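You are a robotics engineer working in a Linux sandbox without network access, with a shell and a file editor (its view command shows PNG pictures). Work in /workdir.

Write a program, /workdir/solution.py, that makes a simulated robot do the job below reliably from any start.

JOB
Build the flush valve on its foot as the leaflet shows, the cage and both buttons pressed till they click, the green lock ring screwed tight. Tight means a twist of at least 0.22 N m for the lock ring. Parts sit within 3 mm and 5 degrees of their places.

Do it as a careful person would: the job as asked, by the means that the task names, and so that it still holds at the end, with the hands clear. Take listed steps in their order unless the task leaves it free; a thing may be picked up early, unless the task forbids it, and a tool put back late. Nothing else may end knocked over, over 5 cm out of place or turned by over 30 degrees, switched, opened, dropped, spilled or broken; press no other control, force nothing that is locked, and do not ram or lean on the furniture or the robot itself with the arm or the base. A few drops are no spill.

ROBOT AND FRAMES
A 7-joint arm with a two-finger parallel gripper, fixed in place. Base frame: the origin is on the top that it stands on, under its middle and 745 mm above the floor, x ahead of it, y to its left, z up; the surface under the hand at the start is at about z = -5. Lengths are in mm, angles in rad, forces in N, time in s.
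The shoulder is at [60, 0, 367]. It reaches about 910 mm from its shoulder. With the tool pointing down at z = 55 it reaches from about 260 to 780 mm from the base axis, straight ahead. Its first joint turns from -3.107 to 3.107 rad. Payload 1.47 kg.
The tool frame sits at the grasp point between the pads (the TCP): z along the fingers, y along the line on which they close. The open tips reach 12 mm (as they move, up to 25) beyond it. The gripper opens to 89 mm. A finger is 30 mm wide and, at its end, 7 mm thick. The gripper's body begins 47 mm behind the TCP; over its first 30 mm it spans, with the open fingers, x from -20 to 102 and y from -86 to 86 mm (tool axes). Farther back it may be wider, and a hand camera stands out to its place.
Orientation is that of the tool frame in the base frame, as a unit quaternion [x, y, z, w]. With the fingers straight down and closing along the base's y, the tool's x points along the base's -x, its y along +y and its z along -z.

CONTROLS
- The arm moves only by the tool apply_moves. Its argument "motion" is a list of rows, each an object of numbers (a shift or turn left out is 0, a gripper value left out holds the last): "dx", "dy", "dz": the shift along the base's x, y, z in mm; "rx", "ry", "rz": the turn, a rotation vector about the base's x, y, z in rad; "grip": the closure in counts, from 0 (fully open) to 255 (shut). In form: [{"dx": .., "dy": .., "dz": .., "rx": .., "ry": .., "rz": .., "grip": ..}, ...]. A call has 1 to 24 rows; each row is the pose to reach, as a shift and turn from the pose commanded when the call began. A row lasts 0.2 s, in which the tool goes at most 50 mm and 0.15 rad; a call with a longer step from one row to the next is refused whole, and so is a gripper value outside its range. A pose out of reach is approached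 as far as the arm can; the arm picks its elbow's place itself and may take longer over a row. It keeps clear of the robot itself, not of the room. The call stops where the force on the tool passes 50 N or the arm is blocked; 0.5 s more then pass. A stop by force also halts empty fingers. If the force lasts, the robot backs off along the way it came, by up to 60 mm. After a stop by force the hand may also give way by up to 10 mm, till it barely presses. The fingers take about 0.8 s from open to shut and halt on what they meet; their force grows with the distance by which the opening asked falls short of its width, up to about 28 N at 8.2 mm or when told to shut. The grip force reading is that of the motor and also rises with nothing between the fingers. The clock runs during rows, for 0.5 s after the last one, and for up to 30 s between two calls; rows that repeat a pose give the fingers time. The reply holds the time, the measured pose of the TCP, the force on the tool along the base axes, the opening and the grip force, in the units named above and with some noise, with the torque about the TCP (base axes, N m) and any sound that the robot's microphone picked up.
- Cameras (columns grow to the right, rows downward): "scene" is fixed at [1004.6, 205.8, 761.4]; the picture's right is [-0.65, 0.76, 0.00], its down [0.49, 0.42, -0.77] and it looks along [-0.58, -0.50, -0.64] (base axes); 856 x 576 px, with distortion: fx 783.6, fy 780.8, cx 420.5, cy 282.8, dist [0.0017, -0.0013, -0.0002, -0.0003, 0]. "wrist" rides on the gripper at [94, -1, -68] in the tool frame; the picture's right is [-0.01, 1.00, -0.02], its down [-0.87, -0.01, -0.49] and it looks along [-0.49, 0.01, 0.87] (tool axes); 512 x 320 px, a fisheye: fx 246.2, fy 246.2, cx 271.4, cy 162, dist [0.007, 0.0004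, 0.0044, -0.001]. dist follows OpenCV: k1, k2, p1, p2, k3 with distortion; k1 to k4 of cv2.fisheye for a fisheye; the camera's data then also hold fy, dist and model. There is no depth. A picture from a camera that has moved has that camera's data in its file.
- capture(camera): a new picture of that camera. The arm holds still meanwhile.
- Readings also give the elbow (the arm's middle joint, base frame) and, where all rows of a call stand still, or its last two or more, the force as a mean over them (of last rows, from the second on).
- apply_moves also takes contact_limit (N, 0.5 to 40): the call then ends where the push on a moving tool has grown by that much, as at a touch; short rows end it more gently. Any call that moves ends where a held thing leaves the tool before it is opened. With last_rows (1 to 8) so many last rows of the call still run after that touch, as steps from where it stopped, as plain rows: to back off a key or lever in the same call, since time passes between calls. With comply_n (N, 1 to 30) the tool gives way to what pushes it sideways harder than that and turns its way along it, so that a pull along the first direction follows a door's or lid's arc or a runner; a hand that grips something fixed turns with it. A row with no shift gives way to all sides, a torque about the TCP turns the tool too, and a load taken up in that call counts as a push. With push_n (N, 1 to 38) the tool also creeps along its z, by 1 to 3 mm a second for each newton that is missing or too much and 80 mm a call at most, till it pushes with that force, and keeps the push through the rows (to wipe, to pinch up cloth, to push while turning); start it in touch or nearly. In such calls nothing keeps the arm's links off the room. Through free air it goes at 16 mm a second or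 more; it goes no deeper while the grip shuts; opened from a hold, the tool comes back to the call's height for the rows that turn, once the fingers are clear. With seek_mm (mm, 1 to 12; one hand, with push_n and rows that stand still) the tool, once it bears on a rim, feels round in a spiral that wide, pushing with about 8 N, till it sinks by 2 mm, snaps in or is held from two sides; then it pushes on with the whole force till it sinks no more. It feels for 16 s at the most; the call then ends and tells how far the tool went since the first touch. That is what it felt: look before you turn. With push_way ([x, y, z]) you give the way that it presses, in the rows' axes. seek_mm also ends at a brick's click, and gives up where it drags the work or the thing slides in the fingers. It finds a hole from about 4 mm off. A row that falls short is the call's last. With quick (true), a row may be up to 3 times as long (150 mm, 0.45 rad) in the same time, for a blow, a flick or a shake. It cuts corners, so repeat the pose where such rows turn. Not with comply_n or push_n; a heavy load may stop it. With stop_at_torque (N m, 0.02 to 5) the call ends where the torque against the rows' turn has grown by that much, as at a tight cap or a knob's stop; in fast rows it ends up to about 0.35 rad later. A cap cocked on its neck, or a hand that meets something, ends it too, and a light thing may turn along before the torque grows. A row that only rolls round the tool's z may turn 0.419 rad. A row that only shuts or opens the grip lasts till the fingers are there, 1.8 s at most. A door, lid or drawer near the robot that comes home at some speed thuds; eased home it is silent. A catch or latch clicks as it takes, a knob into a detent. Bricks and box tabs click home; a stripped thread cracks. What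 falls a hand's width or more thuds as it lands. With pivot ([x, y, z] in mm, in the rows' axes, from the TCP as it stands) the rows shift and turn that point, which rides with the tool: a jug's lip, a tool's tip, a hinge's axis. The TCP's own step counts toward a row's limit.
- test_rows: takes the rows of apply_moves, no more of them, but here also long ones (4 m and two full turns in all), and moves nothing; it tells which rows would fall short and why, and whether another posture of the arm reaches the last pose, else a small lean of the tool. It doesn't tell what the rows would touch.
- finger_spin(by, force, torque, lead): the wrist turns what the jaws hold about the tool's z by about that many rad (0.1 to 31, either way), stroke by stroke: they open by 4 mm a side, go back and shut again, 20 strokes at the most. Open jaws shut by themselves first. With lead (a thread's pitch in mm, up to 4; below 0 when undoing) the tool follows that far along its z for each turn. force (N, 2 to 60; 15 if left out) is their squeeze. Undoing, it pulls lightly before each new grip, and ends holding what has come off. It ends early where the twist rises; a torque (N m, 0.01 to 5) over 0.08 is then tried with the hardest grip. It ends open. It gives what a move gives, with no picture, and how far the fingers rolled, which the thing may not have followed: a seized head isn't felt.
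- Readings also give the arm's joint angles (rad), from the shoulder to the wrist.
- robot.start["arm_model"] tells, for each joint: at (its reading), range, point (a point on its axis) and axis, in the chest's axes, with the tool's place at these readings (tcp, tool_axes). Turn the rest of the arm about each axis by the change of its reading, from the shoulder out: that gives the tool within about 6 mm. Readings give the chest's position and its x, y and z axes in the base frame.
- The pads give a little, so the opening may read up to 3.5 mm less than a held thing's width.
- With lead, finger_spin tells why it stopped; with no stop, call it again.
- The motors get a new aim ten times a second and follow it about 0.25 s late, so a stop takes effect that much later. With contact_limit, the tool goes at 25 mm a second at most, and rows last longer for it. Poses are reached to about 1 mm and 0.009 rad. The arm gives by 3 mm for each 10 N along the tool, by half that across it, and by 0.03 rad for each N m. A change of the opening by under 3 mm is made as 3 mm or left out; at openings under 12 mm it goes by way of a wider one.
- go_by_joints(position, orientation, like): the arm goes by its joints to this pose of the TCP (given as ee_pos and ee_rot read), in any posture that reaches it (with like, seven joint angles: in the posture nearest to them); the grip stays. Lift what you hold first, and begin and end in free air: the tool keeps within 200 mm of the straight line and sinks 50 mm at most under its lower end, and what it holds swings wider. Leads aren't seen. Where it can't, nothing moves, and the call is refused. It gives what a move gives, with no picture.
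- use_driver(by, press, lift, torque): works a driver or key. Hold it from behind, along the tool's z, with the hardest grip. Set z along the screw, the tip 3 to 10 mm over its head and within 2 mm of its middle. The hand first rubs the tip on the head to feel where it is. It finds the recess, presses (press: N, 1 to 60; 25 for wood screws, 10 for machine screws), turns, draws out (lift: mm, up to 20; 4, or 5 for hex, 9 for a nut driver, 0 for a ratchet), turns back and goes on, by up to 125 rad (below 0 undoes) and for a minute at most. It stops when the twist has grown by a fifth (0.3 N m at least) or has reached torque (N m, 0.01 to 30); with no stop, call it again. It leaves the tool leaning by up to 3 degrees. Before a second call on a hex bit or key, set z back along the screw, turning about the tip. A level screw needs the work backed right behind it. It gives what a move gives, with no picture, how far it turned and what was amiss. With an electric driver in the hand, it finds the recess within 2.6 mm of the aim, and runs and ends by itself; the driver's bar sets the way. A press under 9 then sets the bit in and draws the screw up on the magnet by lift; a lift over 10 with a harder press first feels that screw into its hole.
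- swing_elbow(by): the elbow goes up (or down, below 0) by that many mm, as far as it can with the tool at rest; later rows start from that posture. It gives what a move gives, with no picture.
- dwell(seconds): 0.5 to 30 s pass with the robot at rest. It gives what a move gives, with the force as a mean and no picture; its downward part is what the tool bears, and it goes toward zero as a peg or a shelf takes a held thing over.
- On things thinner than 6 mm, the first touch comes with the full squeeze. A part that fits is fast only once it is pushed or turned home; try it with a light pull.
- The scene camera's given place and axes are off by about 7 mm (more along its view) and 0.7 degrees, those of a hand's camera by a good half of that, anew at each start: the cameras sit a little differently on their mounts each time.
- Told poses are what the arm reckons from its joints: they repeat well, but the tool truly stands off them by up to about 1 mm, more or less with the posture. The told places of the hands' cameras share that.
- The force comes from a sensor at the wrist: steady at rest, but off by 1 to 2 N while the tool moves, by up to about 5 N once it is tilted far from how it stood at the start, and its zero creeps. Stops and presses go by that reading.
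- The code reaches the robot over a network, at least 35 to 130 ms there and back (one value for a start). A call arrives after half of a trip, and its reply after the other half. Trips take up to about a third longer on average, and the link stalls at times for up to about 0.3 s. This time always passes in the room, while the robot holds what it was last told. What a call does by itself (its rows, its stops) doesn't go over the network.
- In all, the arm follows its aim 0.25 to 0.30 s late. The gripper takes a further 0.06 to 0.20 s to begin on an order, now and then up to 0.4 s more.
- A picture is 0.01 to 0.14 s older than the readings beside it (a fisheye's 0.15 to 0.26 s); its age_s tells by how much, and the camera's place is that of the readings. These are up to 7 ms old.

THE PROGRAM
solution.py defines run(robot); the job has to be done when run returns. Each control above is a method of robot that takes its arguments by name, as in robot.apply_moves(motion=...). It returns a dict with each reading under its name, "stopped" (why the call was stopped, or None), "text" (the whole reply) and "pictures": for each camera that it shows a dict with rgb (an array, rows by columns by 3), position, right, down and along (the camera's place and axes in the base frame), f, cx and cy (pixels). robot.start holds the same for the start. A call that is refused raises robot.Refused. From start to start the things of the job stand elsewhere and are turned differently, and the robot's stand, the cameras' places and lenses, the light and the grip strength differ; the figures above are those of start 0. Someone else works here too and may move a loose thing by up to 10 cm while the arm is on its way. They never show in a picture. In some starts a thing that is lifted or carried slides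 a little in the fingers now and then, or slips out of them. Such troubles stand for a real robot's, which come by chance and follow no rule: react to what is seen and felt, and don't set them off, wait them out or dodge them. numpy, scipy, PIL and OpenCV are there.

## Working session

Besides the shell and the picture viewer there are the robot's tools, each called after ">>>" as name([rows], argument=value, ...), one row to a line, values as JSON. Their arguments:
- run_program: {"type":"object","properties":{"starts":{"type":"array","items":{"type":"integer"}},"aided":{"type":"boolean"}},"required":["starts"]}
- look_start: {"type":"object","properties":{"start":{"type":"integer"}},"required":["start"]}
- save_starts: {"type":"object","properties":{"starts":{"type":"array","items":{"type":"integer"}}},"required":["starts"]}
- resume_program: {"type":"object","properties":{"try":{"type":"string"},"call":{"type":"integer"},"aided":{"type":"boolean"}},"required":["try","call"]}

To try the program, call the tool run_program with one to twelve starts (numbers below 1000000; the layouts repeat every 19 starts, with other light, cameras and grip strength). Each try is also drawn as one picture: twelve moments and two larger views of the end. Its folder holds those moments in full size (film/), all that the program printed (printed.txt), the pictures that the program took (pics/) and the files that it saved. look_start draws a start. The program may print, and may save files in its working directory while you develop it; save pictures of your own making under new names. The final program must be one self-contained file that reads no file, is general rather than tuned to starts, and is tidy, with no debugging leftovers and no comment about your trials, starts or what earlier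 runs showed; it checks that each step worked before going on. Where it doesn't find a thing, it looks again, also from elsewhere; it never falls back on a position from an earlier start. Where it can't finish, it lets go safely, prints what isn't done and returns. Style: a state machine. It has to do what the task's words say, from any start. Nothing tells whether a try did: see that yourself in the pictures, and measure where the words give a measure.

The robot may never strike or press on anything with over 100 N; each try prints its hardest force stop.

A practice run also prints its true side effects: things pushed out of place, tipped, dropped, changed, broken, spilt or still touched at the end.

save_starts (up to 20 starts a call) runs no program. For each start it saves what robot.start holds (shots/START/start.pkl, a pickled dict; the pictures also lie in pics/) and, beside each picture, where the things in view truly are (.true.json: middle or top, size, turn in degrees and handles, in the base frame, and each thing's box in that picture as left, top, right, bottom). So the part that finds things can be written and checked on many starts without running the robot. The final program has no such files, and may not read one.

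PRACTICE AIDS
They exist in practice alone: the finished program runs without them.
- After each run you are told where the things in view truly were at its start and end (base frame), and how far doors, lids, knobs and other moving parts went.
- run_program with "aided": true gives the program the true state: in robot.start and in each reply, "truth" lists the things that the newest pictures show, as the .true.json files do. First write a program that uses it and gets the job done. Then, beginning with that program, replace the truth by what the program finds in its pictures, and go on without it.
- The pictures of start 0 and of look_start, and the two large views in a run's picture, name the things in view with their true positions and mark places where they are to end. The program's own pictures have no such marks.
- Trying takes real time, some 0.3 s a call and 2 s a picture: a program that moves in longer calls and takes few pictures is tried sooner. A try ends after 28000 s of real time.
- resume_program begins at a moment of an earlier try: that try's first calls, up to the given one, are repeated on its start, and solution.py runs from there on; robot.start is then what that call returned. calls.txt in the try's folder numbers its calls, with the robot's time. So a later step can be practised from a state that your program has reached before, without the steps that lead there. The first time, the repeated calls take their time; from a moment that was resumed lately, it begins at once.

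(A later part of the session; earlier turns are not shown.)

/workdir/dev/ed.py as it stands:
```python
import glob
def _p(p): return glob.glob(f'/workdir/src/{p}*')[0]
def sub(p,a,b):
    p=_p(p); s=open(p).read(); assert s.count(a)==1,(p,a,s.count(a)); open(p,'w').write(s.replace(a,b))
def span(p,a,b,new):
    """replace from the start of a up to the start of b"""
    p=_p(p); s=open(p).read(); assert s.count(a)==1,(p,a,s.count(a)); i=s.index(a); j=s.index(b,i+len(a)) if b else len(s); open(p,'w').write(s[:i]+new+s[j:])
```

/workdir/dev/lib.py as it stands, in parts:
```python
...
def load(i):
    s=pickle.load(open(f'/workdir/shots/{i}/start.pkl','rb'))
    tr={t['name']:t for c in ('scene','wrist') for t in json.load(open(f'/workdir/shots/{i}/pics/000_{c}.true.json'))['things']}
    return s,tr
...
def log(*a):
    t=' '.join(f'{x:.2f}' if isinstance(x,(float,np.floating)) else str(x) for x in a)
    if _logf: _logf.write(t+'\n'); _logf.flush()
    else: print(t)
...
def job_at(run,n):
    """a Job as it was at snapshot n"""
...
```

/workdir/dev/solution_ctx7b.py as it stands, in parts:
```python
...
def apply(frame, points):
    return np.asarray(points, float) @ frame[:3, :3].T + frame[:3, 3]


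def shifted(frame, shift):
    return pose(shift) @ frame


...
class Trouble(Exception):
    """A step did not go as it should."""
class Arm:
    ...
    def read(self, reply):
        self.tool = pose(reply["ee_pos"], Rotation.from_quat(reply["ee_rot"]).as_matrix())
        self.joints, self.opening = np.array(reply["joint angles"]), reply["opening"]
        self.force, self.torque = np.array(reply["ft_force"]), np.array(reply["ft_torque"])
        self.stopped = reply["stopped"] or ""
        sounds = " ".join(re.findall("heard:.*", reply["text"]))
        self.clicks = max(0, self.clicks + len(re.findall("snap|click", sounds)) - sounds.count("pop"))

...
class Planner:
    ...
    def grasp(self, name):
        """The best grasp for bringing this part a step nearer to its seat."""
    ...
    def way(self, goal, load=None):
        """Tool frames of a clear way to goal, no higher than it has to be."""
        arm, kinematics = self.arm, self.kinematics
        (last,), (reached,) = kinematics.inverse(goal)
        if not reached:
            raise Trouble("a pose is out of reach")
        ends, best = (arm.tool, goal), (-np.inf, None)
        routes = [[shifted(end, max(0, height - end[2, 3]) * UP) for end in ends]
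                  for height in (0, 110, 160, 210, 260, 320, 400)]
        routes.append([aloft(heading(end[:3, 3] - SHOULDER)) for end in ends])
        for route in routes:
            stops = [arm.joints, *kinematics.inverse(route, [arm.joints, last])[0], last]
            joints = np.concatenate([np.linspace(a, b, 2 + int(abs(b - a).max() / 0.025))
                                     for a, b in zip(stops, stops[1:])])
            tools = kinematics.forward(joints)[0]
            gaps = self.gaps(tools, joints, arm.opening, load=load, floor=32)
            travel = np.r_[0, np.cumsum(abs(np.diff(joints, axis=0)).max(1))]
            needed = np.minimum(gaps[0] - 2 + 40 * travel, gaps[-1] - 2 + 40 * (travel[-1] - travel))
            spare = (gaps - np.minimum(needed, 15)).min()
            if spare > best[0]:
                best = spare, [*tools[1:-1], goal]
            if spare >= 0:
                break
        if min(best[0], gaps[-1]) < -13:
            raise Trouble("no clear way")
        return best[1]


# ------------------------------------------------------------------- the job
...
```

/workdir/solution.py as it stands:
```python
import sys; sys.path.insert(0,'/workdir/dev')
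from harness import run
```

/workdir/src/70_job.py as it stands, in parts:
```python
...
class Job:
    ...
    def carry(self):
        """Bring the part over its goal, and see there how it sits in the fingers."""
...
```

```bash
cd /workdir; grep -E "^spin|   joints" runs/076_start307/log.txt | cut -c1-120; n=$(grep -n "== approach \['full" runs/076_start307/log.txt | head -1 | cut -d: -f1); sed -n "$n,$((n+75))p" runs/076_start307/log.txt | cut -c1-260
```

```text
spin [ 0.1  1.5 -0.7] None
   joints [ 0.66 -0.07  0.21  2.73  0.03  0.49  1.73]
spin [-0.6  0.7 -0.8] None
   joints [ 0.6  -0.08  0.28  2.74  0.05  0.48  1.78]
spin [ 0.2 -0.1 -0.9] None
   joints [ 0.55 -0.08  0.33  2.73  0.06  0.49  1.8 ]
spin [ 0.   1.1 -0.9] None
   joints [ 0.51 -0.08  0.37  2.73  0.06  0.49  1.79]
spin [ 0.   0.  -1.1] None
   joints [ 0.49 -0.08  0.39  2.74  0.06  0.48  1.8 ]
spin [-0.1  0.2 -0.3] the twist at the wrist rose to the torque asked for
   joints [ 0.64 -0.09  0.23  2.74  0.06  0.47 -0.65]
== approach ['full flush button'] call 268 cpu 55
grasp full flush button mount 21.80 cost 3.14 5.45 play 18.00 z [ 0.22 -0.11 -0.97] x [ 0.86 -0.45  0.25]
way 263.60 spare 17.63 32.63 q [ 1.72  0.48 -0.01  2.12 -0.31  0.71  2.44]
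   # 269 apply {'n': 14} 584.70 [31.4, 461.6, 94.2] F [-1.1, -0.6, 0.0] o 0.00 
   # 270 apply {'n': 1, 'grip': 142} 586.10 [31.5, 461.5, 94.5] F [-0.9, 0.0, 0.1] o 38.70 mean force: [-0.9, -0.12, 0.18]
   view 271 wrist
track w full flush button share 1.00 was 0.82 score 0.82 at [ 66.98 446.21   5.26] up 0.13 moved 6.45
grasp full flush button mount 21.80 cost 1.55 3.85 play 18.00 z [ 0.23 -0.09 -0.97] x [ 0.9  -0.36  0.25]
== pick ['full flush button'] call 271 cpu 56
   # 272 apply {'n': 4} 588.20 [31.3, 460.3, 95.0] F [-0.9, 0.0, 0.0] o 38.70 
   # 273 apply {'n': 1, 'grip': 142} 589.10 [31.2, 460.3, 95.0] F [-1.0, 0.2, 0.0] o 38.70 mean force: [-1.03, 0.05, -0.12]
   # 274 apply {'contact_limit': 6, 'n': 16} 592.90 [43.6, 455.0, 41.1] F [-1.1, 0.0, -0.1] o 38.70 
   # 275 apply {'contact_limit': 6, 'n': 6} 594.80 [44.2, 455.7, 27.2] F [-1.0, 0.2, -0.1] o 38.70 
   view 276 wrist
last look 0.90 0.54
   # 277 apply {'n': 1, 'grip': 255} 596.20 [44.2, 455.7, 26.1] F [-0.9, 0.3, 0.4] o 21.60 mean force: [-0.87, 0.39, 0.28]
picked 21.60 [48.16  0.04 38.09] [-0.93  0.   -0.37]
   # 278 apply {'n': 7} 598.20 [31.0, 460.6, 95.4] F [-0.9, -0.1, 0.1] o 21.60 
== carry ['full flush button'] call 278 cpu 56
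way 400.00 spare 1.12 14.22 q [ 1.4   0.57 -0.01  1.92 -0.46  1.77 -0.3 ]
   # 279 apply {'n': 20} 601.00 [42.5, 485.7, 309.7] F [-1.0, 0.2, -0.5] o 0.00 heard: thud / stopped in row 10: the held thing left the tool; the commanded pose is now the measured one
TROUBLE carry ['full flush button'] the part slipped out of the fingers 
== recover ['full flush button'] call 279 cpu 56
   # 280 dwell {'seconds': 1.5} 603.10 [42.6, 485.8, 309.7] F [-0.8, 0.0, 0.4] o 0.00 mean force: [-0.95, 0.1, 0.38] / heard: thud
   # 281 apply {'n': 6} 605.00 [28.1, 490.8, 378.0] F [-0.8, -0.1, -0.2] o 0.00 
   view 282 wrist
== locate ['full flush button'] call 282 cpu 57
   view 283 scene
track s button stand share 1.00 was 0.92 score 0.92 at [309.99 603.8   10.15] up 1.00 moved 1.97
way 378.00 spare 12.40 52.99 q [ 1.6  -0.47 -0.    2.37 -0.    1.24 -0.  ]
   # 284 apply {'n': 20} 612.00 [50.1, 342.1, 367.2] F [-1.2, -0.1, 0.2] o 0.00 
   # 285 apply {'n': 2} 613.10 [49.5, 339.7, 367.0] F [-1.5, 0.0, -0.1] o 0.00 
   view 286 scene
track s button stand share 1.00 was 0.92 score 0.92 at [310.02 603.79  10.15] up 1.00 moved 1.93
   view 287 wrist
way 367.00 spare 32.37 60.00 q [ 1.01  0.01 -0.    2.21 -0.02  1.31 -0.05]
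   # 288 apply {'n': 10} 618.80 [248.8, 293.5, 254.2] F [-1.5, 0.1, 0.2] o 0.00 
   view 289 scene
track s button stand share 1.00 was 0.92 score 0.92 at [310.03 603.78  10.15] up 1.00 moved 1.93
   view 290 wrist
way 254.20 spare 45.00 60.00 q [ 0.93 -0.39  0.    2.64 -0.    0.89 -2.24]
   # 291 apply {'n': 20} 625.80 [256.0, 264.7, 255.9] F [-1.4, 0.1, 0.3] o 0.00 
   # 292 apply {'n': 3} 627.00 [257.1, 263.1, 256.0] F [-1.0, 0.0, 0.2] o 0.00 
   view 293 scene
track s button stand share 1.00 was 0.92 score 0.92 at [310.04 603.76  10.15] up 1.00 moved 1.90
   view 294 wrist
way 256.00 spare 42.57 60.00 q [ 1.48 -0.24 -0.    2.59 -0.43  1.02  2.27]
   # 295 apply {'n': 20} 634.40 [205.7, 288.4, 244.0] F [-0.6, 0.3, -0.1] o 0.00 
   # 296 apply {'n': 17} 638.40 [161.5, 303.0, 234.7] F [-1.1, 0.0, 0.0] o 0.00 
   view 297 scene
track s button stand share 1.00 was 0.92 score 0.92 at [310.04 603.78  10.15] up 1.00 moved 1.92
   view 298 wrist
way 234.70 spare 21.28 53.06 q [ 1.6  -0.23 -0.    2.49  0.    0.18 -0.  ]
   # 299 apply {'n': 20} 644.80 [52.6, 500.1, 348.6] F [-1.1, 0.1, 0.3] o 0.00 
   # 300 apply {'n': 4} 646.30 [45.2, 515.0, 366.9] F [-1.1, 0.1, 0.2] o 0.00 
   view 301 scene
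track s button stand share 1.00 was 0.92 score 0.92 at [310.03 603.79  10.15] up 1.00 moved 1.93
   view 302 wrist
way 366.90 spare 28.96 60.00 q [ 0.87 -0.47  0.    2.37 -0.    1.24  0.  ]
   # 303 apply {'n': 13} 651.70 [279.7, 258.3, 366.7] F [-1.2, -0.2, -0.1] o 0.00 
   view 304 scene
track s button stand share 1.00 was 0.92 score 0.92 at [310.02 603.78  10.15] up 1.00 moved 1.93
   view 305 wrist
way 366.70 spare 45.00 60.00 q [ 0.87 -0.23  0.    2.49 -0.    0.18  0.  ]
   # 306 apply {'n': 10} 656.60 [393.7, 392.3, 367.2] F [-1.1, -0.2, 0.1] o 0.00 
   view 307 scene
track s button stand share 1.00 was 0.92 score 0.92 at [310.04 603.78  10.15] up 1.00 moved 1.92
   view 308 wrist
way 367.20 spare 45.00 60.00 q [-0.03 -0.47  0.    2.37 -0.    1.24  0.  ]
   # 309 apply {'n': 15} 662.20 [400.2, -11.7, 366.6] F [-1.3, 0.0, 0.2] o 0.00 
   view 310 scene
track s button stand share 1.00 was 0.92 score 0.92 at [310.03 603.79  10.15] up 1.00 moved 1.93
   view 311 wrist
way 366.60 spare 41.90 56.90 q [-0.03 -0.23  0.    2.49 -0.    0.18  0.  ]
   # 312 apply {'n': 10} 667.30 [574.5, -16.8, 367.1] F [-0.5, 0.5, 0.1] o 0.00 
   view 313 scene
```

View /workdir/runs/076_start307/film.png

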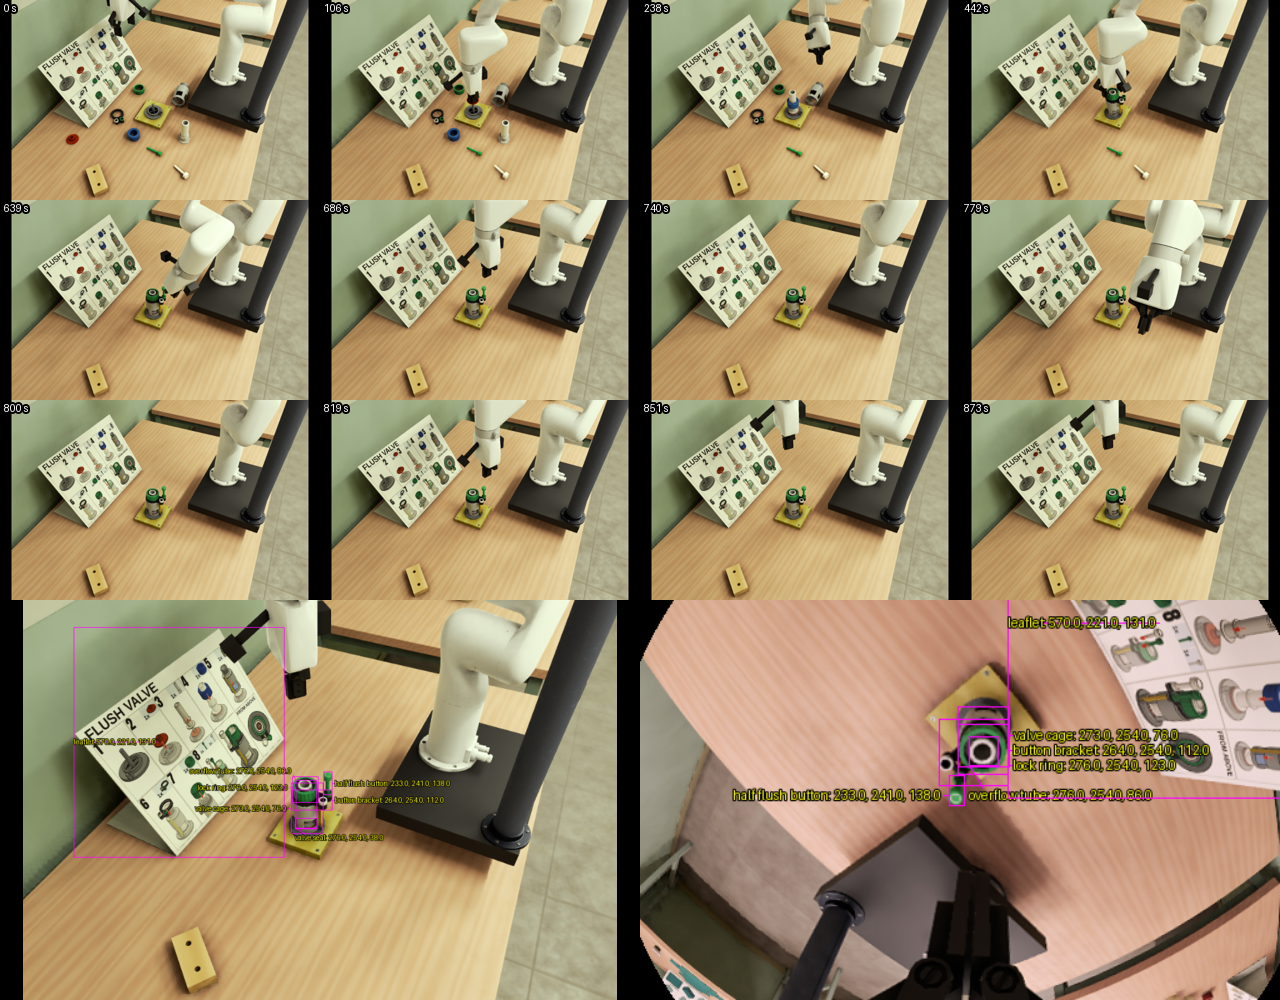

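```bash
cd /workdir && cat > dev/t_carry.py <<'E'
import lib
from lib import *
import re
cases=[]
for f in sorted(glob.glob('/workdir/runs/0[5-9]*/log.txt')):
    R=f.split('/')[-2]; t=open(f).read()
    if R.startswith('072'): continue
    for m in re.finditer(r"== carry \['(.*?)'\] call (\d+).*\nway (\S+) spare (\S+)",t):
        cases.append((R,int(m[2]),m[1],float(m[3]),float(m[4])))
h=np.array([c[3] for c in cases]); print(len(h),np.histogram(h,[0,111,161,211,261,321,380,500])[0])
for c in cases:
    if c[3]>250: print(c)
pickle.dump(cases,open('/tmp/carry.pkl','wb'))
E
./py t_carry.py
```

```text
449 [102  93 182  43   7  13   9]
('053_start117', 34, 'valve seal', 367.0, -0.84)
('053_start117', 295, 'full flush button', 367.0, -1.28)
('053_start30', 91, 'valve cage', 260.0, 7.9)
('053_start30', 112, 'valve cage', 260.0, 3.4)
('053_start30', 230, 'full flush button', 400.0, 1.2)
('053_start44', 258, 'full flush button', 400.0, 1.08)
('053_start54', 209, 'half flush button', 260.0, 2.65)
('053_start54', 255, 'full flush button', 320.0, 0.2)
('053_start60', 118, 'valve cage', 260.0, 7.03)
('053_start67', 233, 'half flush button', 260.0, 2.98)
('053_start81', 116, 'valve cage', 260.0, 6.03)
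('053_start81', 245, 'full flush button', 367.0, -2.35)
('054_start13', 33, 'valve seal', 260.0, 2.0)
('054_start16', 451, 'valve cage', 320.0, 11.97)
('054_start16', 471, 'valve cage', 260.0, 4.44)
('054_start16', 512, 'valve cage', 260.0, 5.44)
('055_start2', 155, 'valve cage', 260.0, 7.77)
('055_start9', 150, 'valve cage', 260.0, 8.1)
('055_start9', 374, 'full flush button', 400.0, 0.3)
('056_start23', 125, 'valve cage', 260.0, 6.38)
('056_start23', 334, 'full flush button', 320.0, 0.48)
('057_start32', 130, 'valve cage', 260.0, 8.1)
('057_start5', 112, 'valve cage', 260.0, 6.09)
('057_start5', 267, 'full flush button', 367.0, -4.56)
('060_start300', 338, 'full flush button', 367.0, -0.2)
('060_start301', 112, 'valve cage', 260.0, 6.41)
('060_start301', 190, 'half flush button', 260.0, 3.06)
('060_start302', 183, 'half flush button', 260.0, 4.78)
('060_start303', 92, 'valve cage', 367.0, -11.1)
('060_start303', 112, 'valve cage', 260.0, 2.24)
('060_start303', 213, 'full flush button', 367.0, 2.0)
('060_start304', 111, 'valve cage', 260.0, 6.22)
('060_start304', 147, 'valve cage', 260.0, 2.72)
('060_start304', 266, 'full flush button', 367.0, -0.34)
('060_start305', 256, 'full flush button', 400.0, 1.27)
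('060_start306', 189, 'half flush button', 260.0, 4.23)
('060_start306', 218, 'full flush button', 400.0, 0.36)
('060_start308', 113, 'valve cage', 260.0, 5.86)
('060_start310', 255, 'half flush button', 260.0, 3.37)
('060_start312', 112, 'valve cage', 320.0, 8.1)
('060_start312', 236, 'full flush button', 260.0, 2.0)
('063_start309', 55, 'overflow tube', 260.0, 38.85)
('063_start309', 279, 'full flush button', 320.0, 0.36)
('063_start310', 225, 'half flush button', 260.0, 3.2)
('063_start421', 83, 'overflow tube', 260.0, 35.13)
('063_start421', 232, 'half flush button', 260.0, 3.77)
('063_start461', 54, 'overflow tube', 260.0, 42.14)
('063_start461', 270, 'full flush button', 320.0, 0.36)
('064_start405', 298, 'full flush button', 367.0, 1.71)
('064_start409', 207, 'half flush button', 260.0, 2.53)
('064_start423', 114, 'valve cage', 260.0, 5.72)
('064_start423', 208, 'half flush button', 260.0, 2.34)
('064_start423', 245, 'full flush button', 367.0, -0.56)
('064_start453', 113, 'valve cage', 260.0, 4.59)
('064_start453', 202, 'half flush button', 260.0, 4.8)
('064_start529', 125, 'valve cage', 260.0, 5.38)
('064_start529', 199, 'half flush button', 260.0, 3.16)
('064_start529', 229, 'full flush button', 367.0, 2.0)
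('064_start537', 277, 'full flush button', 320.0, 0.19)
('064_start548', 141, 'button bracket', 367.0, 3.8)
('073_start7706', 139, 'valve cage', 260.0, 8.96)
('073_start7706', 158, 'valve cage', 260.0, 4.05)
('073_start7955', 108, 'valve cage', 367.0, 4.29)
('073_start7955', 130, 'valve cage', 260.0, 5.55)
('073_start7955', 235, 'full flush button', 400.0, 1.02)
('076_start307', 278, 'full flush button', 400.0, 1.12)
('076_start7706', 114, 'valve cage', 260.0, 7.69)
('076_start7706', 133, 'valve cage', 260.0, 2.28)
('076_start7706', 277, 'full flush button', 400.0, 1.67)
('076_start8101', 131, 'valve cage', 260.0, 5.45)
('076_start8101', 244, 'half flush button', 260.0, 2.56)
('076_start8101', 274, 'full flush button', 400.0, 0.65)
```

```bash
cd /workdir && cat > dev/t_carry2.py <<'E'
import lib
from lib import *
lib.log=lambda *a:None
for R,n,name,h,sp in pickle.load(open('/tmp/carry.pkl','rb')):
    if h<250 or R<'060' or (h==260 and 'button' not in name): continue
    j=job_at(R,n); P=j.planner; rec=[]
    cost,goal=P.goal(j.part,j.grasp,j.grip,j.arm.tool)
    rise=(SEATS[j.part].travel+HOVER if j.grasp.use=='mount' else 45)*UP
    og=P.gaps
    def gaps(tools,joints,*a,**k):
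        g=og(tools,joints,*a,**k); rec.append((g[0],g[-1],g.min())); return g
    P.gaps=gaps
    try: w=P.way(shifted(goal@inv(j.grip),rise),apply(j.grip,SHAPES[j.part].points[::3]))
    except Trouble: pass
    z=np.array([apply(t@j.grip,SHAPES[name].points)[:,2].min() for t in w])
    print(R[:13].ljust(13),name[:10],j.grasp.use,'ends',np.round(rec[0][:2]).astype(int),'min',np.round([r[2] for r in rec]).astype(int),'zmax',round(z.max()),'end',round(z[-1]))
E
./py t_carry2.py
```

```text
060_start300  full flush mount ends [39 14] min [-7  7  9 13 11 13 14 13] zmax 369 end 135
060_start301  half flush mount ends [46 18] min [ 0  2  6 14 18] zmax 230 end 139
060_start302  half flush mount ends [26 20] min [-113  -63   -6   10   20] zmax 229 end 143
060_start303  valve cage stand ends [ 6 52] min [  4 -19 -83 -98 -85 -83 -89 -27] zmax 83 end 36
060_start303  full flush mount ends [55 14] min [-10  -8  -4  10  11  13  14  14] zmax 315 end 135
060_start304  full flush mount ends [60 14] min [ 1  1  3 10 11 12 14 13] zmax 370 end 144
060_start305  full flush mount ends [23 14] min [-9 -6  3 11 12 13 14] zmax 370 end 135
060_start306  half flush mount ends [19 20] min [-9 -8 -6  7 19] zmax 230 end 136
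060_start306  full flush mount ends [60 14] min [10 11 13 11 12 12 14] zmax 351 end 136
060_start310  half flush mount ends [35 18] min [12 12 10 13 18] zmax 230 end 141
060_start312  valve cage mount ends [60 23] min [-2 -2 -2  2 14 23] zmax 213 end 158
060_start312  full flush mount ends [18  8] min [-70 -37   4   8   8] zmax 226 end 142
063_start309  full flush mount ends [25 14] min [-19 -11  -6   8  12  13] zmax 297 end 136
063_start310  half flush mount ends [37 18] min [12 12 10 13 18] zmax 230 end 141
063_start421  half flush mount ends [60 19] min [-4 -3  2  9 19] zmax 231 end 144
063_start461  full flush mount ends [25 14] min [-19 -10  -5   5  12  13] zmax 296 end 137
064_start405  full flush mount ends [15 14] min [-130  -63   -1   10   11   13   14   14] zmax 323 end 139
064_start409  half flush mount ends [26 18] min [-83 -30 -11  -8  18] zmax 230 end 140
064_start423  half flush mount ends [60 17] min [ 5  7  8  9 17] zmax 230 end 144
064_start423  full flush mount ends [19 15] min [-1  3  7 14 10  8 -3 11] zmax 195 end 144
064_start453  half flush mount ends [45 20] min [ 5  5  6 10 20] zmax 229 end 144
064_start529  half flush mount ends [45 18] min [-2 -1 -1  3 18] zmax 230 end 140
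064_start529  full flush mount ends [60 15] min [-22 -24 -24 -11  12  13  14  15] zmax 331 end 140
064_start537  full flush mount ends [60 13] min [ 4  5  8 11 12 13] zmax 286 end 135
064_start548  button bra mount ends [22 21] min [  5  12  14 -36 -68 -88 -68  19] zmax 351 end 153
073_start7955 valve cage stand ends [23 60] min [-52 -43 -17  14  14   7  -6  19] zmax 287 end 41
073_start7955 full flush mount ends [54 14] min [11 12 14 12 12 13 14] zmax 356 end 140
076_start307  full flush mount ends [60 14] min [ 8  9 11 13 12 13 14] zmax 371 end 141
076_start7706 full flush mount ends [60 15] min [-14 -14 -12  -6  12  13  15] zmax 371 end 140
076_start8101 half flush mount ends [60 18] min [-4 -5 -3  6 18] zmax 230 end 140
076_start8101 full flush mount ends [55 14] min [ 5  6 11 13 12 13 14] zmax 355 end 140
```

```bash
cd /workdir && cat > dev/e.py <<'E'
from ed import *
sub('60','''        """Tool frames of a clear way to goal, no higher than it has to be."""
''','''        """Tool frames of a clear way to goal. A load is kept low, even at a little less margin."""
''')
sub('60','''        ends, best = (arm.tool, goal), (-np.inf, None)
''','''        ends, found = (arm.tool, goal), []
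''')
sub('60','''            if spare > best[0]:
                best = spare, [*tools[1:-1], goal]
            if spare >= 0:
                break
        log("way", route[0][2, 3], "spare", best[0], gaps[-1], "q", last)  #DBG
        if min(best[0], gaps[-1]) < -13:
            raise Trouble("no clear way")
        return best[1]
''','''            cost = min(spare, 0) ** 2 + (0 if load is None else tools[:, 2, 3].max() / 7)
            found.append((cost, spare, tools))
            if spare >= 0:
                break
        _, spare, tools = min(found, key=first)
        log("way", tools[:, 2, 3].max(), "spare", spare, gaps[-1], "q", last)  #DBG
        if min(spare, gaps[-1]) < -13:
            raise Trouble("no clear way")
        return [*tools[1:-1], goal]
''')
E
./py e.py; ./py t_carry2.py
```

```text
060_start300  full flush mount ends [39 14] min [-7  7  9 13 11 13 14 13] zmax 179 end 135
060_start301  half flush mount ends [46 18] min [ 0  2  6 14 18] zmax 180 end 139
060_start302  half flush mount ends [26 20] min [-113  -63   -6   10   20] zmax 229 end 143
060_start303  valve cage stand ends [ 6 52] min [  4 -19 -83 -98 -85 -83 -89 -27] zmax 83 end 36
060_start303  full flush mount ends [55 14] min [-10  -8  -4  10  11  13  14  14] zmax 229 end 135
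060_start304  full flush mount ends [60 14] min [ 1  1  3 10 11 12 14 13] zmax 230 end 144
060_start305  full flush mount ends [23 14] min [-9 -6  3 11 12 13 14] zmax 180 end 135
060_start306  half flush mount ends [19 20] min [-9 -8 -6  7 19] zmax 230 end 136
060_start306  full flush mount ends [60 14] min [10 11 13 11 12 12 14] zmax 136 end 136
060_start310  half flush mount ends [35 18] min [12 12 10 13 18] zmax 180 end 141
060_start312  valve cage mount ends [60 23] min [-2 -2 -2  2 14 23] zmax 158 end 158
060_start312  full flush mount ends [18  8] min [-70 -37   4   8   8] zmax 176 end 142
063_start309  full flush mount ends [25 14] min [-19 -11  -6   8  12  13] zmax 235 end 136
063_start310  half flush mount ends [37 18] min [12 12 10 13 18] zmax 180 end 141
063_start421  half flush mount ends [60 19] min [-4 -3  2  9 19] zmax 231 end 144
063_start461  full flush mount ends [25 14] min [-19 -10  -5   5  12  13] zmax 234 end 137
064_start405  full flush mount ends [15 14] min [-130  -63   -1   10   11   13   14   14] zmax 289 end 139
064_start409  half flush mount ends [26 18] min [-83 -30 -11  -8  18] zmax 230 end 140
064_start423  half flush mount ends [60 17] min [ 5  7  8  9 17] zmax 230 end 144
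064_start423  full flush mount ends [19 15] min [-1  3  7 14 10  8 -3 11] zmax 195 end 144
064_start453  half flush mount ends [45 20] min [ 5  5  6 10 20] zmax 229 end 144
064_start529  half flush mount ends [45 18] min [-2 -1 -1  3 18] zmax 230 end 140
064_start529  full flush mount ends [60 15] min [-22 -24 -24 -11  12  13  14  15] zmax 331 end 140
064_start537  full flush mount ends [60 13] min [ 4  5  8 11 12 13] zmax 176 end 135
064_start548  button bra mount ends [22 21] min [  5  12  14 -36 -68 -88 -68  19] zmax 156 end 153
073_start7955 valve cage stand ends [23 60] min [-52 -43 -17  14  14   7  -6  19] zmax 164 end 41
073_start7955 full flush mount ends [54 14] min [11 12 14 12 12 13 14] zmax 140 end 140
076_start307  full flush mount ends [60 14] min [ 8  9 11 13 12 13 14] zmax 181 end 141
076_start7706 full flush mount ends [60 15] min [-14 -14 -12  -6  12  13  15] zmax 230 end 140
076_start8101 half flush mount ends [60 18] min [-4 -5 -3  6 18] zmax 230 end 140
076_start8101 full flush mount ends [55 14] min [ 5  6 11 13 12 13 14] zmax 180 end 140
```

>>> run_program(starts=[8200,8301,8402,8503,8604,8705,8806,8907,9008,9109,9210,9311])

```text
start 8200: the program ran to its end; ended at 575 s after 286 calls; force stops 0; side effects: none; picture: runs/077_start8200/film.png
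truly, at the start (base frame, mm): valve seal middle [477.0, 572.0, 3.0], turned 144.0 degrees; overflow tube middle [167.0, 488.0, 48.0], turned -102.0 degrees; float middle [207.0, 431.0, 9.0], turned 42.0 degrees; button bracket middle [200.0, 329.0, 5.0], turned -83.0 degrees; valve cage middle [382.0, 304.0, 24.0], turned 124.0 degrees; lock ring middle [340.0, 671.0, 7.0], turned 52.0 degrees; full flush button middle [295.0, 521.0, 3.0], turned 73.0 degrees; half flush button middle [618.0, 525.0, 1.0], turned 71.0 degrees; leaflet middle [542.0, 235.0, 128.0], turned -132.0 degrees
truly, at the end (base frame, mm): valve seal middle [342.0, 385.0, 35.0], turned 144.0 degrees; overflow tube middle [342.0, 385.0, 83.0], turned -100.0 degrees; button bracket middle [333.0, 393.0, 109.0], turned -134.0 degrees; valve cage middle [339.0, 387.0, 73.0], turned -133.0 degrees; lock ring middle [342.0, 385.0, 120.0], turned 44.0 degrees; full flush button middle [319.0, 423.0, 136.0], turned 40.0 degrees; half flush button middle [303.0, 407.0, 136.0], turned 116.0 degrees; leaflet middle [542.0, 235.0, 128.0], turned -132.0 degrees
pick: the valve seal is squeezed out of round from this side
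The flush valve is built.

start 8301: the program ran to its end; ended at 605 s after 294 calls; force stops 0; side effects: none; picture: runs/077_start8301/film.png
truly, at the start (base frame, mm): valve seal middle [202.0, -291.0, 7.0], turned -136.0 degrees; overflow tube middle [571.0, -131.0, 52.0], turned -112.0 degrees; float middle [711.0, -140.0, 13.0], turned 6.0 degrees; button bracket middle [438.0, -223.0, 9.0], turned -174.0 degrees; valve cage middle [263.0, -26.0, 26.0], turned 126.0 degrees; lock ring middle [27.0, -155.0, 11.0], turned -137.0 degrees; full flush button middle [428.0, -51.0, 7.0], turned 54.0 degrees; half flush button middle [502.0, -103.0, 5.0], turned 64.0 degrees; leaflet middle [315.0, -433.0, 132.0], turned 177.0 degrees; button stand middle [577.0, -241.0, 12.0], turned 161.0 degrees
truly, at the end (base frame, mm): valve seal middle [314.0, -177.0, 39.0], turned -134.0 degrees; overflow tube middle [314.0, -177.0, 87.0], turned -115.0 degrees; button bracket middle [314.0, -165.0, 113.0], turned 180.0 degrees; valve cage middle [314.0, -174.0, 77.0], turned -179.0 degrees; lock ring middle [314.0, -177.0, 124.0], turned -141.0 degrees; full flush button middle [325.0, -133.0, 140.0], turned -42.0 degrees; half flush button middle [302.0, -133.0, 140.0], turned -9.0 degrees; leaflet middle [315.0, -433.0, 132.0], turned 177.0 degrees; button stand middle [577.0, -241.0, 12.0], turned 161.0 degrees
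pick: the part slipped out of the fingers
carry: the part slipped out of the fingers
The flush valve is built.

start 8402: the program ran to its end; ended at 532 s after 257 calls; force stops 0; side effects: none; picture: runs/077_start8402/film.png
truly, at the start (base frame, mm): valve seal middle [727.0, -209.0, -1.0], turned -178.0 degrees; overflow tube middle [664.0, -335.0, 44.0], turned -27.0 degrees; float middle [275.0, -365.0, 5.0], turned -122.0 degrees; button bracket middle [498.0, -195.0, 1.0], turned -122.0 degrees; valve cage middle [312.0, -197.0, 18.0], turned 145.0 degrees; lock ring middle [599.0, -194.0, 3.0], turned 54.0 degrees; full flush button middle [624.0, -251.0, -1.0], turned 100.0 degrees; half flush button middle [404.0, -326.0, -3.0], turned 138.0 degrees
truly, at the end (base frame, mm): valve seal middle [510.0, -321.0, 31.0], turned -173.0 degrees; overflow tube middle [511.0, -321.0, 79.0], turned -22.0 degrees; button bracket middle [509.0, -308.0, 105.0], turned -177.0 degrees; valve cage middle [510.0, -317.0, 69.0], turned -177.0 degrees; lock ring middle [510.0, -320.0, 116.0], turned 48.0 degrees; full flush button middle [519.0, -276.0, 132.0], turned -151.0 degrees; half flush button middle [496.0, -277.0, 132.0], turned 74.0 degrees
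The flush valve is built.

start 8503: the program ran to its end; ended at 594 s after 286 calls; force stops 0; side effects: none; picture: runs/077_start8503/film.png
truly, at the start (base frame, mm): valve seal middle [554.0, 62.0, 5.0], turned 42.0 degrees; overflow tube middle [551.0, -31.0, 50.0], turned 143.0 degrees; float middle [178.0, -177.0, 11.0], turned -46.0 degrees; button bracket middle [256.0, 5.0, 7.0], turned 118.0 degrees; valve cage middle [307.0, -236.0, 24.0], turned -89.0 degrees; lock ring middle [445.0, -191.0, 9.0], turned 93.0 degrees; full flush button middle [525.0, 185.0, 5.0], turned 66.0 degrees; half flush button middle [811.0, -87.0, 4.0], turned -44.0 degrees; leaflet middle [563.0, -354.0, 130.0], turned -139.0 degrees
truly, at the end (base frame, mm): valve seal middle [418.0, -82.0, 37.0], turned 36.0 degrees; overflow tube middle [418.0, -82.0, 85.0], turned 141.0 degrees; button bracket middle [410.0, -72.0, 112.0], turned -138.0 degrees; valve cage middle [416.0, -80.0, 76.0], turned -140.0 degrees; lock ring middle [418.0, -82.0, 123.0], turned 84.0 degrees; full flush button middle [397.0, -41.0, 138.0], turned 53.0 degrees; half flush button middle [380.0, -56.0, 138.0], turned -46.0 degrees; leaflet middle [563.0, -354.0, 130.0], turned -139.0 degrees
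pick: the part slipped out of the fingers
The flush valve is built.

start 8604: the program ran to its end; ended at 614 s after 292 calls; force stops 0; side effects: none; picture: runs/077_start8604/film.png
truly, at the start (base frame, mm): valve seal middle [596.0, -379.0, -1.0], turned 153.0 degrees; overflow tube middle [331.0, -368.0, 44.0], turned -33.0 degrees; float middle [443.0, -346.0, 5.0], turned -19.0 degrees; button bracket middle [79.0, -246.0, 1.0], turned 52.0 degrees; valve cage middle [242.0, -91.0, 18.0], turned 49.0 degrees; lock ring middle [191.0, -289.0, 3.0], turned -77.0 degrees; full flush button middle [470.0, -177.0, -1.0], turned 103.0 degrees; half flush button middle [590.0, -217.0, -3.0], turned 17.0 degrees; leaflet middle [307.0, -559.0, 124.0], turned -174.0 degrees
truly, at the end (base frame, mm): valve seal middle [326.0, -267.0, 31.0], turned 157.0 degrees; overflow tube middle [326.0, -267.0, 79.0], turned -25.0 degrees; button bracket middle [324.0, -255.0, 105.0], turned -175.0 degrees; valve cage middle [325.0, -264.0, 69.0], turned -174.0 degrees; lock ring middle [325.0, -267.0, 116.0], turned -104.0 degrees; full flush button middle [332.0, -222.0, 131.0], turned 175.0 degrees; half flush button middle [309.0, -224.0, 131.0], turned -81.0 degrees; leaflet middle [307.0, -559.0, 124.0], turned -174.0 degrees
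pick: the part slipped out of the fingers
pick: the part slipped out of the fingers
The flush valve is built.

start 8705: the program ran to its end; ended at 628 s after 285 calls; force stops 0; side effects: none; picture: runs/077_start8705/film.png
truly, at the start (base frame, mm): valve seal middle [506.0, 504.0, 4.0], turned 145.0 degrees; overflow tube middle [110.0, 311.0, 49.0], turned 65.0 degrees; float middle [294.0, 387.0, 11.0], turned -148.0 degrees; button bracket middle [408.0, 329.0, 7.0], turned -134.0 degrees; valve cage middle [213.0, 108.0, 23.0], turned 8.0 degrees; lock ring middle [403.0, 154.0, 9.0], turned 51.0 degrees; full flush button middle [66.0, 447.0, 5.0], turned 35.0 degrees; half flush button middle [189.0, 414.0, 3.0], turned -74.0 degrees; leaflet middle [570.0, 221.0, 129.0], turned -92.0 degrees; button stand middle [311.0, 604.0, 10.0], turned -37.0 degrees
truly, at the end (base frame, mm): valve seal middle [276.0, 254.0, 36.0], turned 148.0 degrees; overflow tube middle [276.0, 255.0, 84.0], turned 64.0 degrees; button bracket middle [263.0, 254.0, 111.0], turned -88.0 degrees; valve cage middle [273.0, 254.0, 75.0], turned -88.0 degrees; lock ring middle [276.0, 254.0, 122.0], turned 48.0 degrees; full flush button middle [231.0, 264.0, 137.0], turned 118.0 degrees; half flush button middle [232.0, 241.0, 137.0], turned 142.0 degrees; leaflet middle [570.0, 221.0, 129.0], turned -92.0 degrees
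carry: no clear way
carry: no clear way
carry: no clear way
carry: no clear way
inspect: no clear way
The flush valve is built.

start 8806: the program ran to its end; ended at 588 s after 265 calls; force stops 0; side effects: none; picture: runs/077_start8806/film.png
truly, at the start (base frame, mm): valve seal middle [507.0, -27.0, 6.0], turned 31.0 degrees; overflow tube middle [639.0, -178.0, 51.0], turned 28.0 degrees; float middle [458.0, -227.0, 13.0], turned -174.0 degrees; button bracket middle [315.0, -70.0, 9.0], turned -52.0 degrees; valve cage middle [216.0, -312.0, 25.0], turned -46.0 degrees; lock ring middle [47.0, -324.0, 11.0], turned 128.0 degrees; full flush button middle [445.0, -97.0, 7.0], turned 45.0 degrees; half flush button middle [602.0, -11.0, 5.0], turned 162.0 degrees
truly, at the end (base frame, mm): valve seal middle [343.0, -213.0, 38.0], turned 31.0 degrees; overflow tube middle [344.0, -213.0, 86.0], turned 30.0 degrees; button bracket middle [344.0, -201.0, 113.0], turned -179.0 degrees; valve cage middle [343.0, -210.0, 77.0], turned -180.0 degrees; lock ring middle [343.0, -213.0, 124.0], turned 128.0 degrees; full flush button middle [355.0, -169.0, 139.0], turned 3.0 degrees; half flush button middle [332.0, -169.0, 139.0], turned 19.0 degrees; leaflet middle [313.0, -498.0, 131.0], turned -178.0 degrees
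The flush valve is built.

start 8907: the program ran to its end; ended at 580 s after 283 calls; force stops 0; side effects: none; picture: runs/077_start8907/film.png
truly, at the start (base frame, mm): valve seal middle [729.0, -462.0, 2.0], turned -116.0 degrees; overflow tube middle [658.0, -215.0, 47.0], turned 34.0 degrees; float middle [598.0, -229.0, 9.0], turned 161.0 degrees; button bracket middle [477.0, -108.0, 5.0], turned 171.0 degrees; valve cage middle [163.0, -265.0, 22.0], turned 176.0 degrees; lock ring middle [22.0, -281.0, 7.0], turned -6.0 degrees; full flush button middle [644.0, -425.0, 3.0], turned -31.0 degrees; half flush button middle [716.0, -382.0, 1.0], turned 86.0 degrees
truly, at the end (base frame, mm): valve seal middle [377.0, -278.0, 34.0], turned -114.0 degrees; overflow tube middle [377.0, -278.0, 82.0], turned 36.0 degrees; button bracket middle [376.0, -266.0, 109.0], turned -178.0 degrees; valve cage middle [377.0, -275.0, 73.0], turned -177.0 degrees; lock ring middle [377.0, -278.0, 120.0], turned 35.0 degrees; full flush button middle [387.0, -234.0, 135.0], turned 13.0 degrees; half flush button middle [364.0, -235.0, 135.0], turned -59.0 degrees; leaflet middle [333.0, -549.0, 127.0], turned 175.0 degrees
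approach: the full flush button is no longer there
The flush valve is built.

start 9008: the program ran to its end; ended at 678 s after 311 calls; force stops 0; side effects: none; picture: runs/077_start9008/film.png
truly, at the start (base frame, mm): valve seal middle [333.0, -439.0, 2.0], turned 80.0 degrees; overflow tube middle [518.0, -461.0, 47.0], turned 71.0 degrees; float middle [486.0, -292.0, 9.0], turned 59.0 degrees; button bracket middle [192.0, -216.0, 5.0], turned -164.0 degrees; valve cage middle [10.0, -336.0, 21.0], turned 166.0 degrees; lock ring middle [289.0, -236.0, 7.0], turned 114.0 degrees; full flush button middle [648.0, -183.0, 3.0], turned 75.0 degrees; half flush button middle [429.0, -438.0, 1.0], turned -22.0 degrees; leaflet middle [410.0, -631.0, 127.0], turned 177.0 degrees
truly, at the end (base frame, mm): valve seal middle [342.0, -339.0, 34.0], turned 67.0 degrees; overflow tube middle [342.0, -339.0, 82.0], turned 67.0 degrees; button bracket middle [343.0, -327.0, 109.0], turned 177.0 degrees; valve cage middle [342.0, -336.0, 73.0], turned 177.0 degrees; lock ring middle [342.0, -339.0, 120.0], turned 108.0 degrees; full flush button middle [356.0, -296.0, 135.0], turned 0.0 degrees; half flush button middle [333.0, -295.0, 135.0], turned 54.0 degrees
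pick: the valve seal has moved
carry: the part slipped out of the fingers
The flush valve is built.

start 9109: the program ran to its end; ended at 619 s after 287 calls; force stops 0; side effects: none; picture: runs/077_start9109/film.png
truly, at the start (base frame, mm): valve seal middle [516.0, 27.0, 1.0], turned -167.0 degrees; overflow tube middle [637.0, -538.0, 46.0], turned -109.0 degrees; float middle [694.0, -196.0, 7.0], turned -1.0 degrees; button bracket middle [341.0, -120.0, 3.0], turned 52.0 degrees; valve cage middle [692.0, -321.0, 20.0], turned 23.0 degrees; lock ring middle [797.0, -142.0, 5.0], turned 125.0 degrees; full flush button middle [497.0, -293.0, 1.0], turned 176.0 degrees; half flush button middle [786.0, -359.0, 0.0], turned -161.0 degrees; leaflet middle [367.0, -407.0, 126.0], turned 143.0 degrees
truly, at the end (base frame, mm): valve seal middle [546.0, -236.0, 33.0], turned -163.0 degrees; overflow tube middle [546.0, -236.0, 81.0], turned -109.0 degrees; button bracket middle [554.0, -227.0, 107.0], turned 139.0 degrees; valve cage middle [548.0, -234.0, 71.0], turned 140.0 degrees; lock ring middle [546.0, -236.0, 118.0], turned 121.0 degrees; full flush button middle [583.0, -211.0, 134.0], turned 148.0 degrees; half flush button middle [566.0, -196.0, 134.0], turned 67.0 degrees; leaflet middle [367.0, -407.0, 126.0], turned 143.0 degrees
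The flush valve is built.

start 9210: the program ran to its end; ended at 588 s after 284 calls; force stops 0; side effects: none; picture: runs/077_start9210/film.png
truly, at the start (base frame, mm): valve seal middle [391.0, -375.0, -1.0], turned 17.0 degrees; overflow tube middle [578.0, -213.0, 44.0], turned -82.0 degrees; float middle [96.0, -452.0, 5.0], turned -68.0 degrees; button bracket middle [299.0, -107.0, 1.0], turned 129.0 degrees; valve cage middle [100.0, -370.0, 18.0], turned -80.0 degrees; lock ring middle [435.0, -135.0, 3.0], turned 9.0 degrees; full flush button middle [477.0, -437.0, -1.0], turned -26.0 degrees; half flush button middle [456.0, -258.0, -2.0], turned -34.0 degrees; leaflet middle [299.0, -597.0, 124.0], turned -178.0 degrees
truly, at the end (base frame, mm): valve seal middle [240.0, -304.0, 31.0], turned 19.0 degrees; overflow tube middle [240.0, -305.0, 79.0], turned -80.0 degrees; button bracket middle [240.0, -292.0, 106.0], turned -178.0 degrees; valve cage middle [240.0, -301.0, 70.0], turned -178.0 degrees; lock ring middle [240.0, -304.0, 117.0], turned 4.0 degrees; full flush button middle [251.0, -260.0, 132.0], turned 28.0 degrees; half flush button middle [228.0, -261.0, 132.0], turned 37.0 degrees; leaflet middle [299.0, -597.0, 124.0], turned -178.0 degrees
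pick: the part slipped out of the fingers
The flush valve is built.

start 9311: the program ran to its end; ended at 602 s after 293 calls; force stops 0; side effects: none; picture: runs/077_start9311/film.png
truly, at the start (base frame, mm): valve seal middle [401.0, -38.0, 5.0], turned 75.0 degrees; overflow tube middle [555.0, -154.0, 50.0], turned -22.0 degrees; float middle [370.0, -133.0, 11.0], turned 1.0 degrees; button bracket middle [37.0, -362.0, 7.0], turned 149.0 degrees; valve cage middle [241.0, -338.0, 25.0], turned 39.0 degrees; lock ring middle [171.0, -256.0, 9.0], turned -94.0 degrees; full flush button middle [420.0, -272.0, 5.0], turned -15.0 degrees; half flush button middle [622.0, -329.0, 3.0], turned 112.0 degrees; leaflet middle [392.0, -496.0, 130.0], turned -174.0 degrees; button stand middle [538.0, -267.0, 10.0], turned -135.0 degrees
truly, at the end (base frame, mm): valve seal middle [300.0, -235.0, 37.0], turned 80.0 degrees; overflow tube middle [299.0, -235.0, 85.0], turned -17.0 degrees; button bracket middle [299.0, -223.0, 111.0], turned -176.0 degrees; valve cage middle [299.0, -232.0, 75.0], turned -176.0 degrees; lock ring middle [299.0, -235.0, 122.0], turned -99.0 degrees; full flush button middle [308.0, -191.0, 137.0], turned 30.0 degrees; half flush button middle [285.0, -193.0, 137.0], turned 52.0 degrees; leaflet middle [392.0, -496.0, 130.0], turned -174.0 degrees; button stand middle [538.0, -267.0, 10.0], turned -135.0 degrees
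The flush valve is built.
```

```bash
cd /workdir && ./build && cp solution.py dev/solution_ctx8a.py; n=$(grep -n "no clear way" runs/077_start8705/log.txt | head -1 | cut -d: -f1); sed -n "$((n-22)),$((n+62))p" runs/077_start8705/log.txt | grep -v "^track s" | cut -c1-220
```

```text
1931 solution.py
== approach ['valve cage'] call 105 cpu 37
grasp valve cage mount 37 cost 2.17 3.89 play 18 z [-0. -0. -1.] x [-0.51  0.86 -0.  ]
way 210.00 spare 15.52 51.35 q [ 0.21 -0.3  -0.    2.86 -0.    0.59 -1.89]
   # 106 apply {'n': 20} 229.50 [325.9, 49.5, 192.2] F [-1.3, 1.7, -0.6] o 68.00 
   # 107 apply {'n': 18} 234.00 [346.3, 61.6, 172.8] F [0.2, 0.1, 0.1] o 68.00 
   # 108 apply {'n': 1, 'grip': 97} 235.30 [345.5, 60.7, 172.9] F [0.1, 0.1, 0.1] o 54.90 mean force: [0.06, 0.05, 0.13]
   view 109 wrist
track w lock ring share 1.00 was 0.98 score 0.98 at [404.09 154.55   8.4 ] up 1.00 moved 0.57
track w valve cage share 1.00 was 0.83 score 0.83 at [343.14  61.96  50.5 ] up 1.00 moved 0.37
grasp valve cage mount 37 cost 0.39 2.12 play 18 z [-0.  0. -1.] x [-0.51  0.86  0.  ]
== pick ['valve cage'] call 109 cpu 38
   # 110 apply {'n': 2} 238.00 [345.5, 60.8, 172.9] F [0.1, 0.0, 0.1] o 54.90 
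   # 111 apply {'n': 1, 'grip': 97} 238.80 [345.5, 60.8, 172.9] F [0.1, 0.1, 0.1] o 54.90 mean force: [0.06, 0.04, 0.14]
   # 112 apply {'contact_limit': 6, 'n': 16} 242.70 [346.8, 61.0, 118.6] F [0.3, -0.1, 0.2] o 54.90 
   # 113 apply {'contact_limit': 6, 'n': 6} 244.50 [345.7, 61.2, 103.2] F [0.2, 0.0, 0.0] o 54.90 
   view 114 wrist
last look 0.79 0.93
   # 115 apply {'n': 1, 'grip': 255} 246.50 [346.0, 61.2, 103.3] F [0.2, 0.2, 0.2] o 36.70 mean force: [0.18, -0.03, 0.16]
picked 36.70 [ -0.34   0.3  106.8 ] [ 0. -0. -1.]
   # 116 apply {'n': 7} 248.50 [346.8, 61.3, 172.4] F [0.2, -0.1, -0.5] o 36.70 
== carry ['valve cage'] call 116 cpu 39
way 367.00 spare -31.36 23.10 q [ 0.87 -0.38 -0.    2.61  0.    0.91 -1.53]
TROUBLE carry ['valve cage'] no clear way 
== recover ['valve cage'] call 116 cpu 39
   # 117 dwell {'seconds': 1.5} 250.80 [346.6, 61.1, 172.7] F [0.3, -0.2, -0.6] o 36.70 mean force: [0.23, -0.17, -0.58]
   # 118 apply {'n': 5} 252.50 [346.4, 61.1, 188.0] F [0.1, -0.1, -0.5] o 36.70 
== carry ['valve cage'] call 118 cpu 39
way 367.00 spare -38.67 23.10 q [ 0.87 -0.38 -0.    2.61  0.    0.91 -1.53]
TROUBLE carry ['valve cage'] no clear way 
== recover ['valve cage'] call 118 cpu 39
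   # 119 dwell {'seconds': 1.5} 254.70 [346.3, 61.0, 187.8] F [0.1, -0.1, -0.4] o 36.70 mean force: [0.13, -0.09, -0.47]
   # 120 apply {'n': 5} 256.40 [346.3, 61.0, 202.7] F [0.2, -0.1, -0.5] o 36.70 
== carry ['valve cage'] call 120 cpu 39
way 367.00 spare -43.94 60.00 q [ 1.04  0.37  0.    2.12  0.    0.65 -1.07]
TROUBLE carry ['valve cage'] no clear way 
== recover ['valve cage'] call 120 cpu 39
   # 121 dwell {'seconds': 1.5} 258.70 [346.3, 61.0, 202.6] F [0.1, -0.1, -0.5] o 36.70 mean force: [0.15, -0.1, -0.52]
   # 122 apply {'n': 5} 260.30 [346.2, 60.6, 217.9] F [0.2, -0.2, -0.4] o 36.70 
== carry ['valve cage'] call 122 cpu 39
way 217.91 spare -37.18 60.00 q [ 1.04  0.37  0.    2.12  0.    0.65 -1.07]
TROUBLE carry ['valve cage'] no clear way 
== recover ['valve cage'] call 122 cpu 39
   # 123 dwell {'seconds': 1.5} 262.60 [346.1, 60.6, 217.8] F [0.2, -0.1, -0.3] o 36.70 mean force: [0.21, -0.16, -0.41]
   # 124 apply {'contact_limit': 3, 'n': 24} 268.10 [346.2, 60.9, 127.1] F [0.3, -0.1, -0.6] o 36.70 
   # 125 apply {'contact_limit': 3, 'n': 24} 270.50 [345.6, 60.9, 102.5] F [0.3, -0.2, -0.6] o 36.70 stopped in row 9: TOUCH
   # 126 apply {'n': 1, 'grip': 120} 271.60 [346.8, 60.6, 102.7] F [0.3, -0.1, 0.0] o 46.80 mean force: [0.35, -0.12, -0.15]
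   # 127 apply {'n': 6} 273.40 [347.5, 60.7, 173.1] F [0.1, -0.2, 0.0] o 46.80 
   view 128 wrist
track w lock ring share 1.00 was 0.98 score 0.98 at [404.41 153.95   8.4 ] up 1.00 moved 0.68
found w valve cage 0.71 [343.89  61.04  50.5 ] 1.00
== locate ['valve cage'] call 128 cpu 42
   view 129 scene
== inspect ['valve cage'] call 129 cpu 43
way 179.97 spare -22.11 50.60 q [-0.02 -0.04  0.    2.54  0.3   0.98  0.47]
TROUBLE inspect ['valve cage'] no clear way 
== recover ['valve cage'] call 129 cpu 43
   # 130 dwell {'seconds': 1.5} 279.20 [347.5, 60.7, 172.9] F [0.2, -0.3, 0.0] o 46.80 mean force: [0.14, -0.26, -0.05]
   # 131 apply {'n': 1, 'grip': 92} 280.30 [347.5, 60.7, 172.9] F [0.1, -0.2, 0.1] o 56.80 mean force: [0.13, -0.25, -0.03]
   # 132 apply {'n': 6} 282.50 [347.3, 61.1, 243.3] F [0.4, 0.0, -0.1] o 56.80 
   view 133 wrist
track w lock ring share 1.00 was 0.96 score 0.96 at [404.17 154.42   8.4 ] up 1.00 moved 0.53
track w valve cage share 1.00 was 0.82 score 0.82 at [343.73  61.97  50.5 ] up 1.00 moved 0.91
== locate ['valve cage'] call 133 cpu 44
   view 134 scene
== inspect ['valve cage'] call 134 cpu 45
way 243.30 spare -8.26 55.63 q [-0.25 -0.13  0.    2.73  0.55  0.77 -2.39]
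   # 135 apply {'n': 16} 288.50 [353.6, -11.3, 161.1] F [-1.0, 1.4, -0.1] o 56.80 
   view 136 wrist
track w lock ring share 0.99 was 0.97 score 0.97 at [403.35 154.63   8.4 ] up 1.00 moved 0.86
track w valve cage share 1.00 was 0.00 score 0.71 at [390.49  30.33  50.5 ] up 1.00 moved 56.40
== approach ['valve cage'] call 136 cpu 46
grasp valve cage mount 37 cost 1.18 2.94 play 18 z [-0.  0. -1.] x [-0.74  0.67  0.  ]
way 210.00 spare 5.58 46.88 q [ 0.09 -0.15 -0.    2.72 -0.    0.58 -2.32]
```

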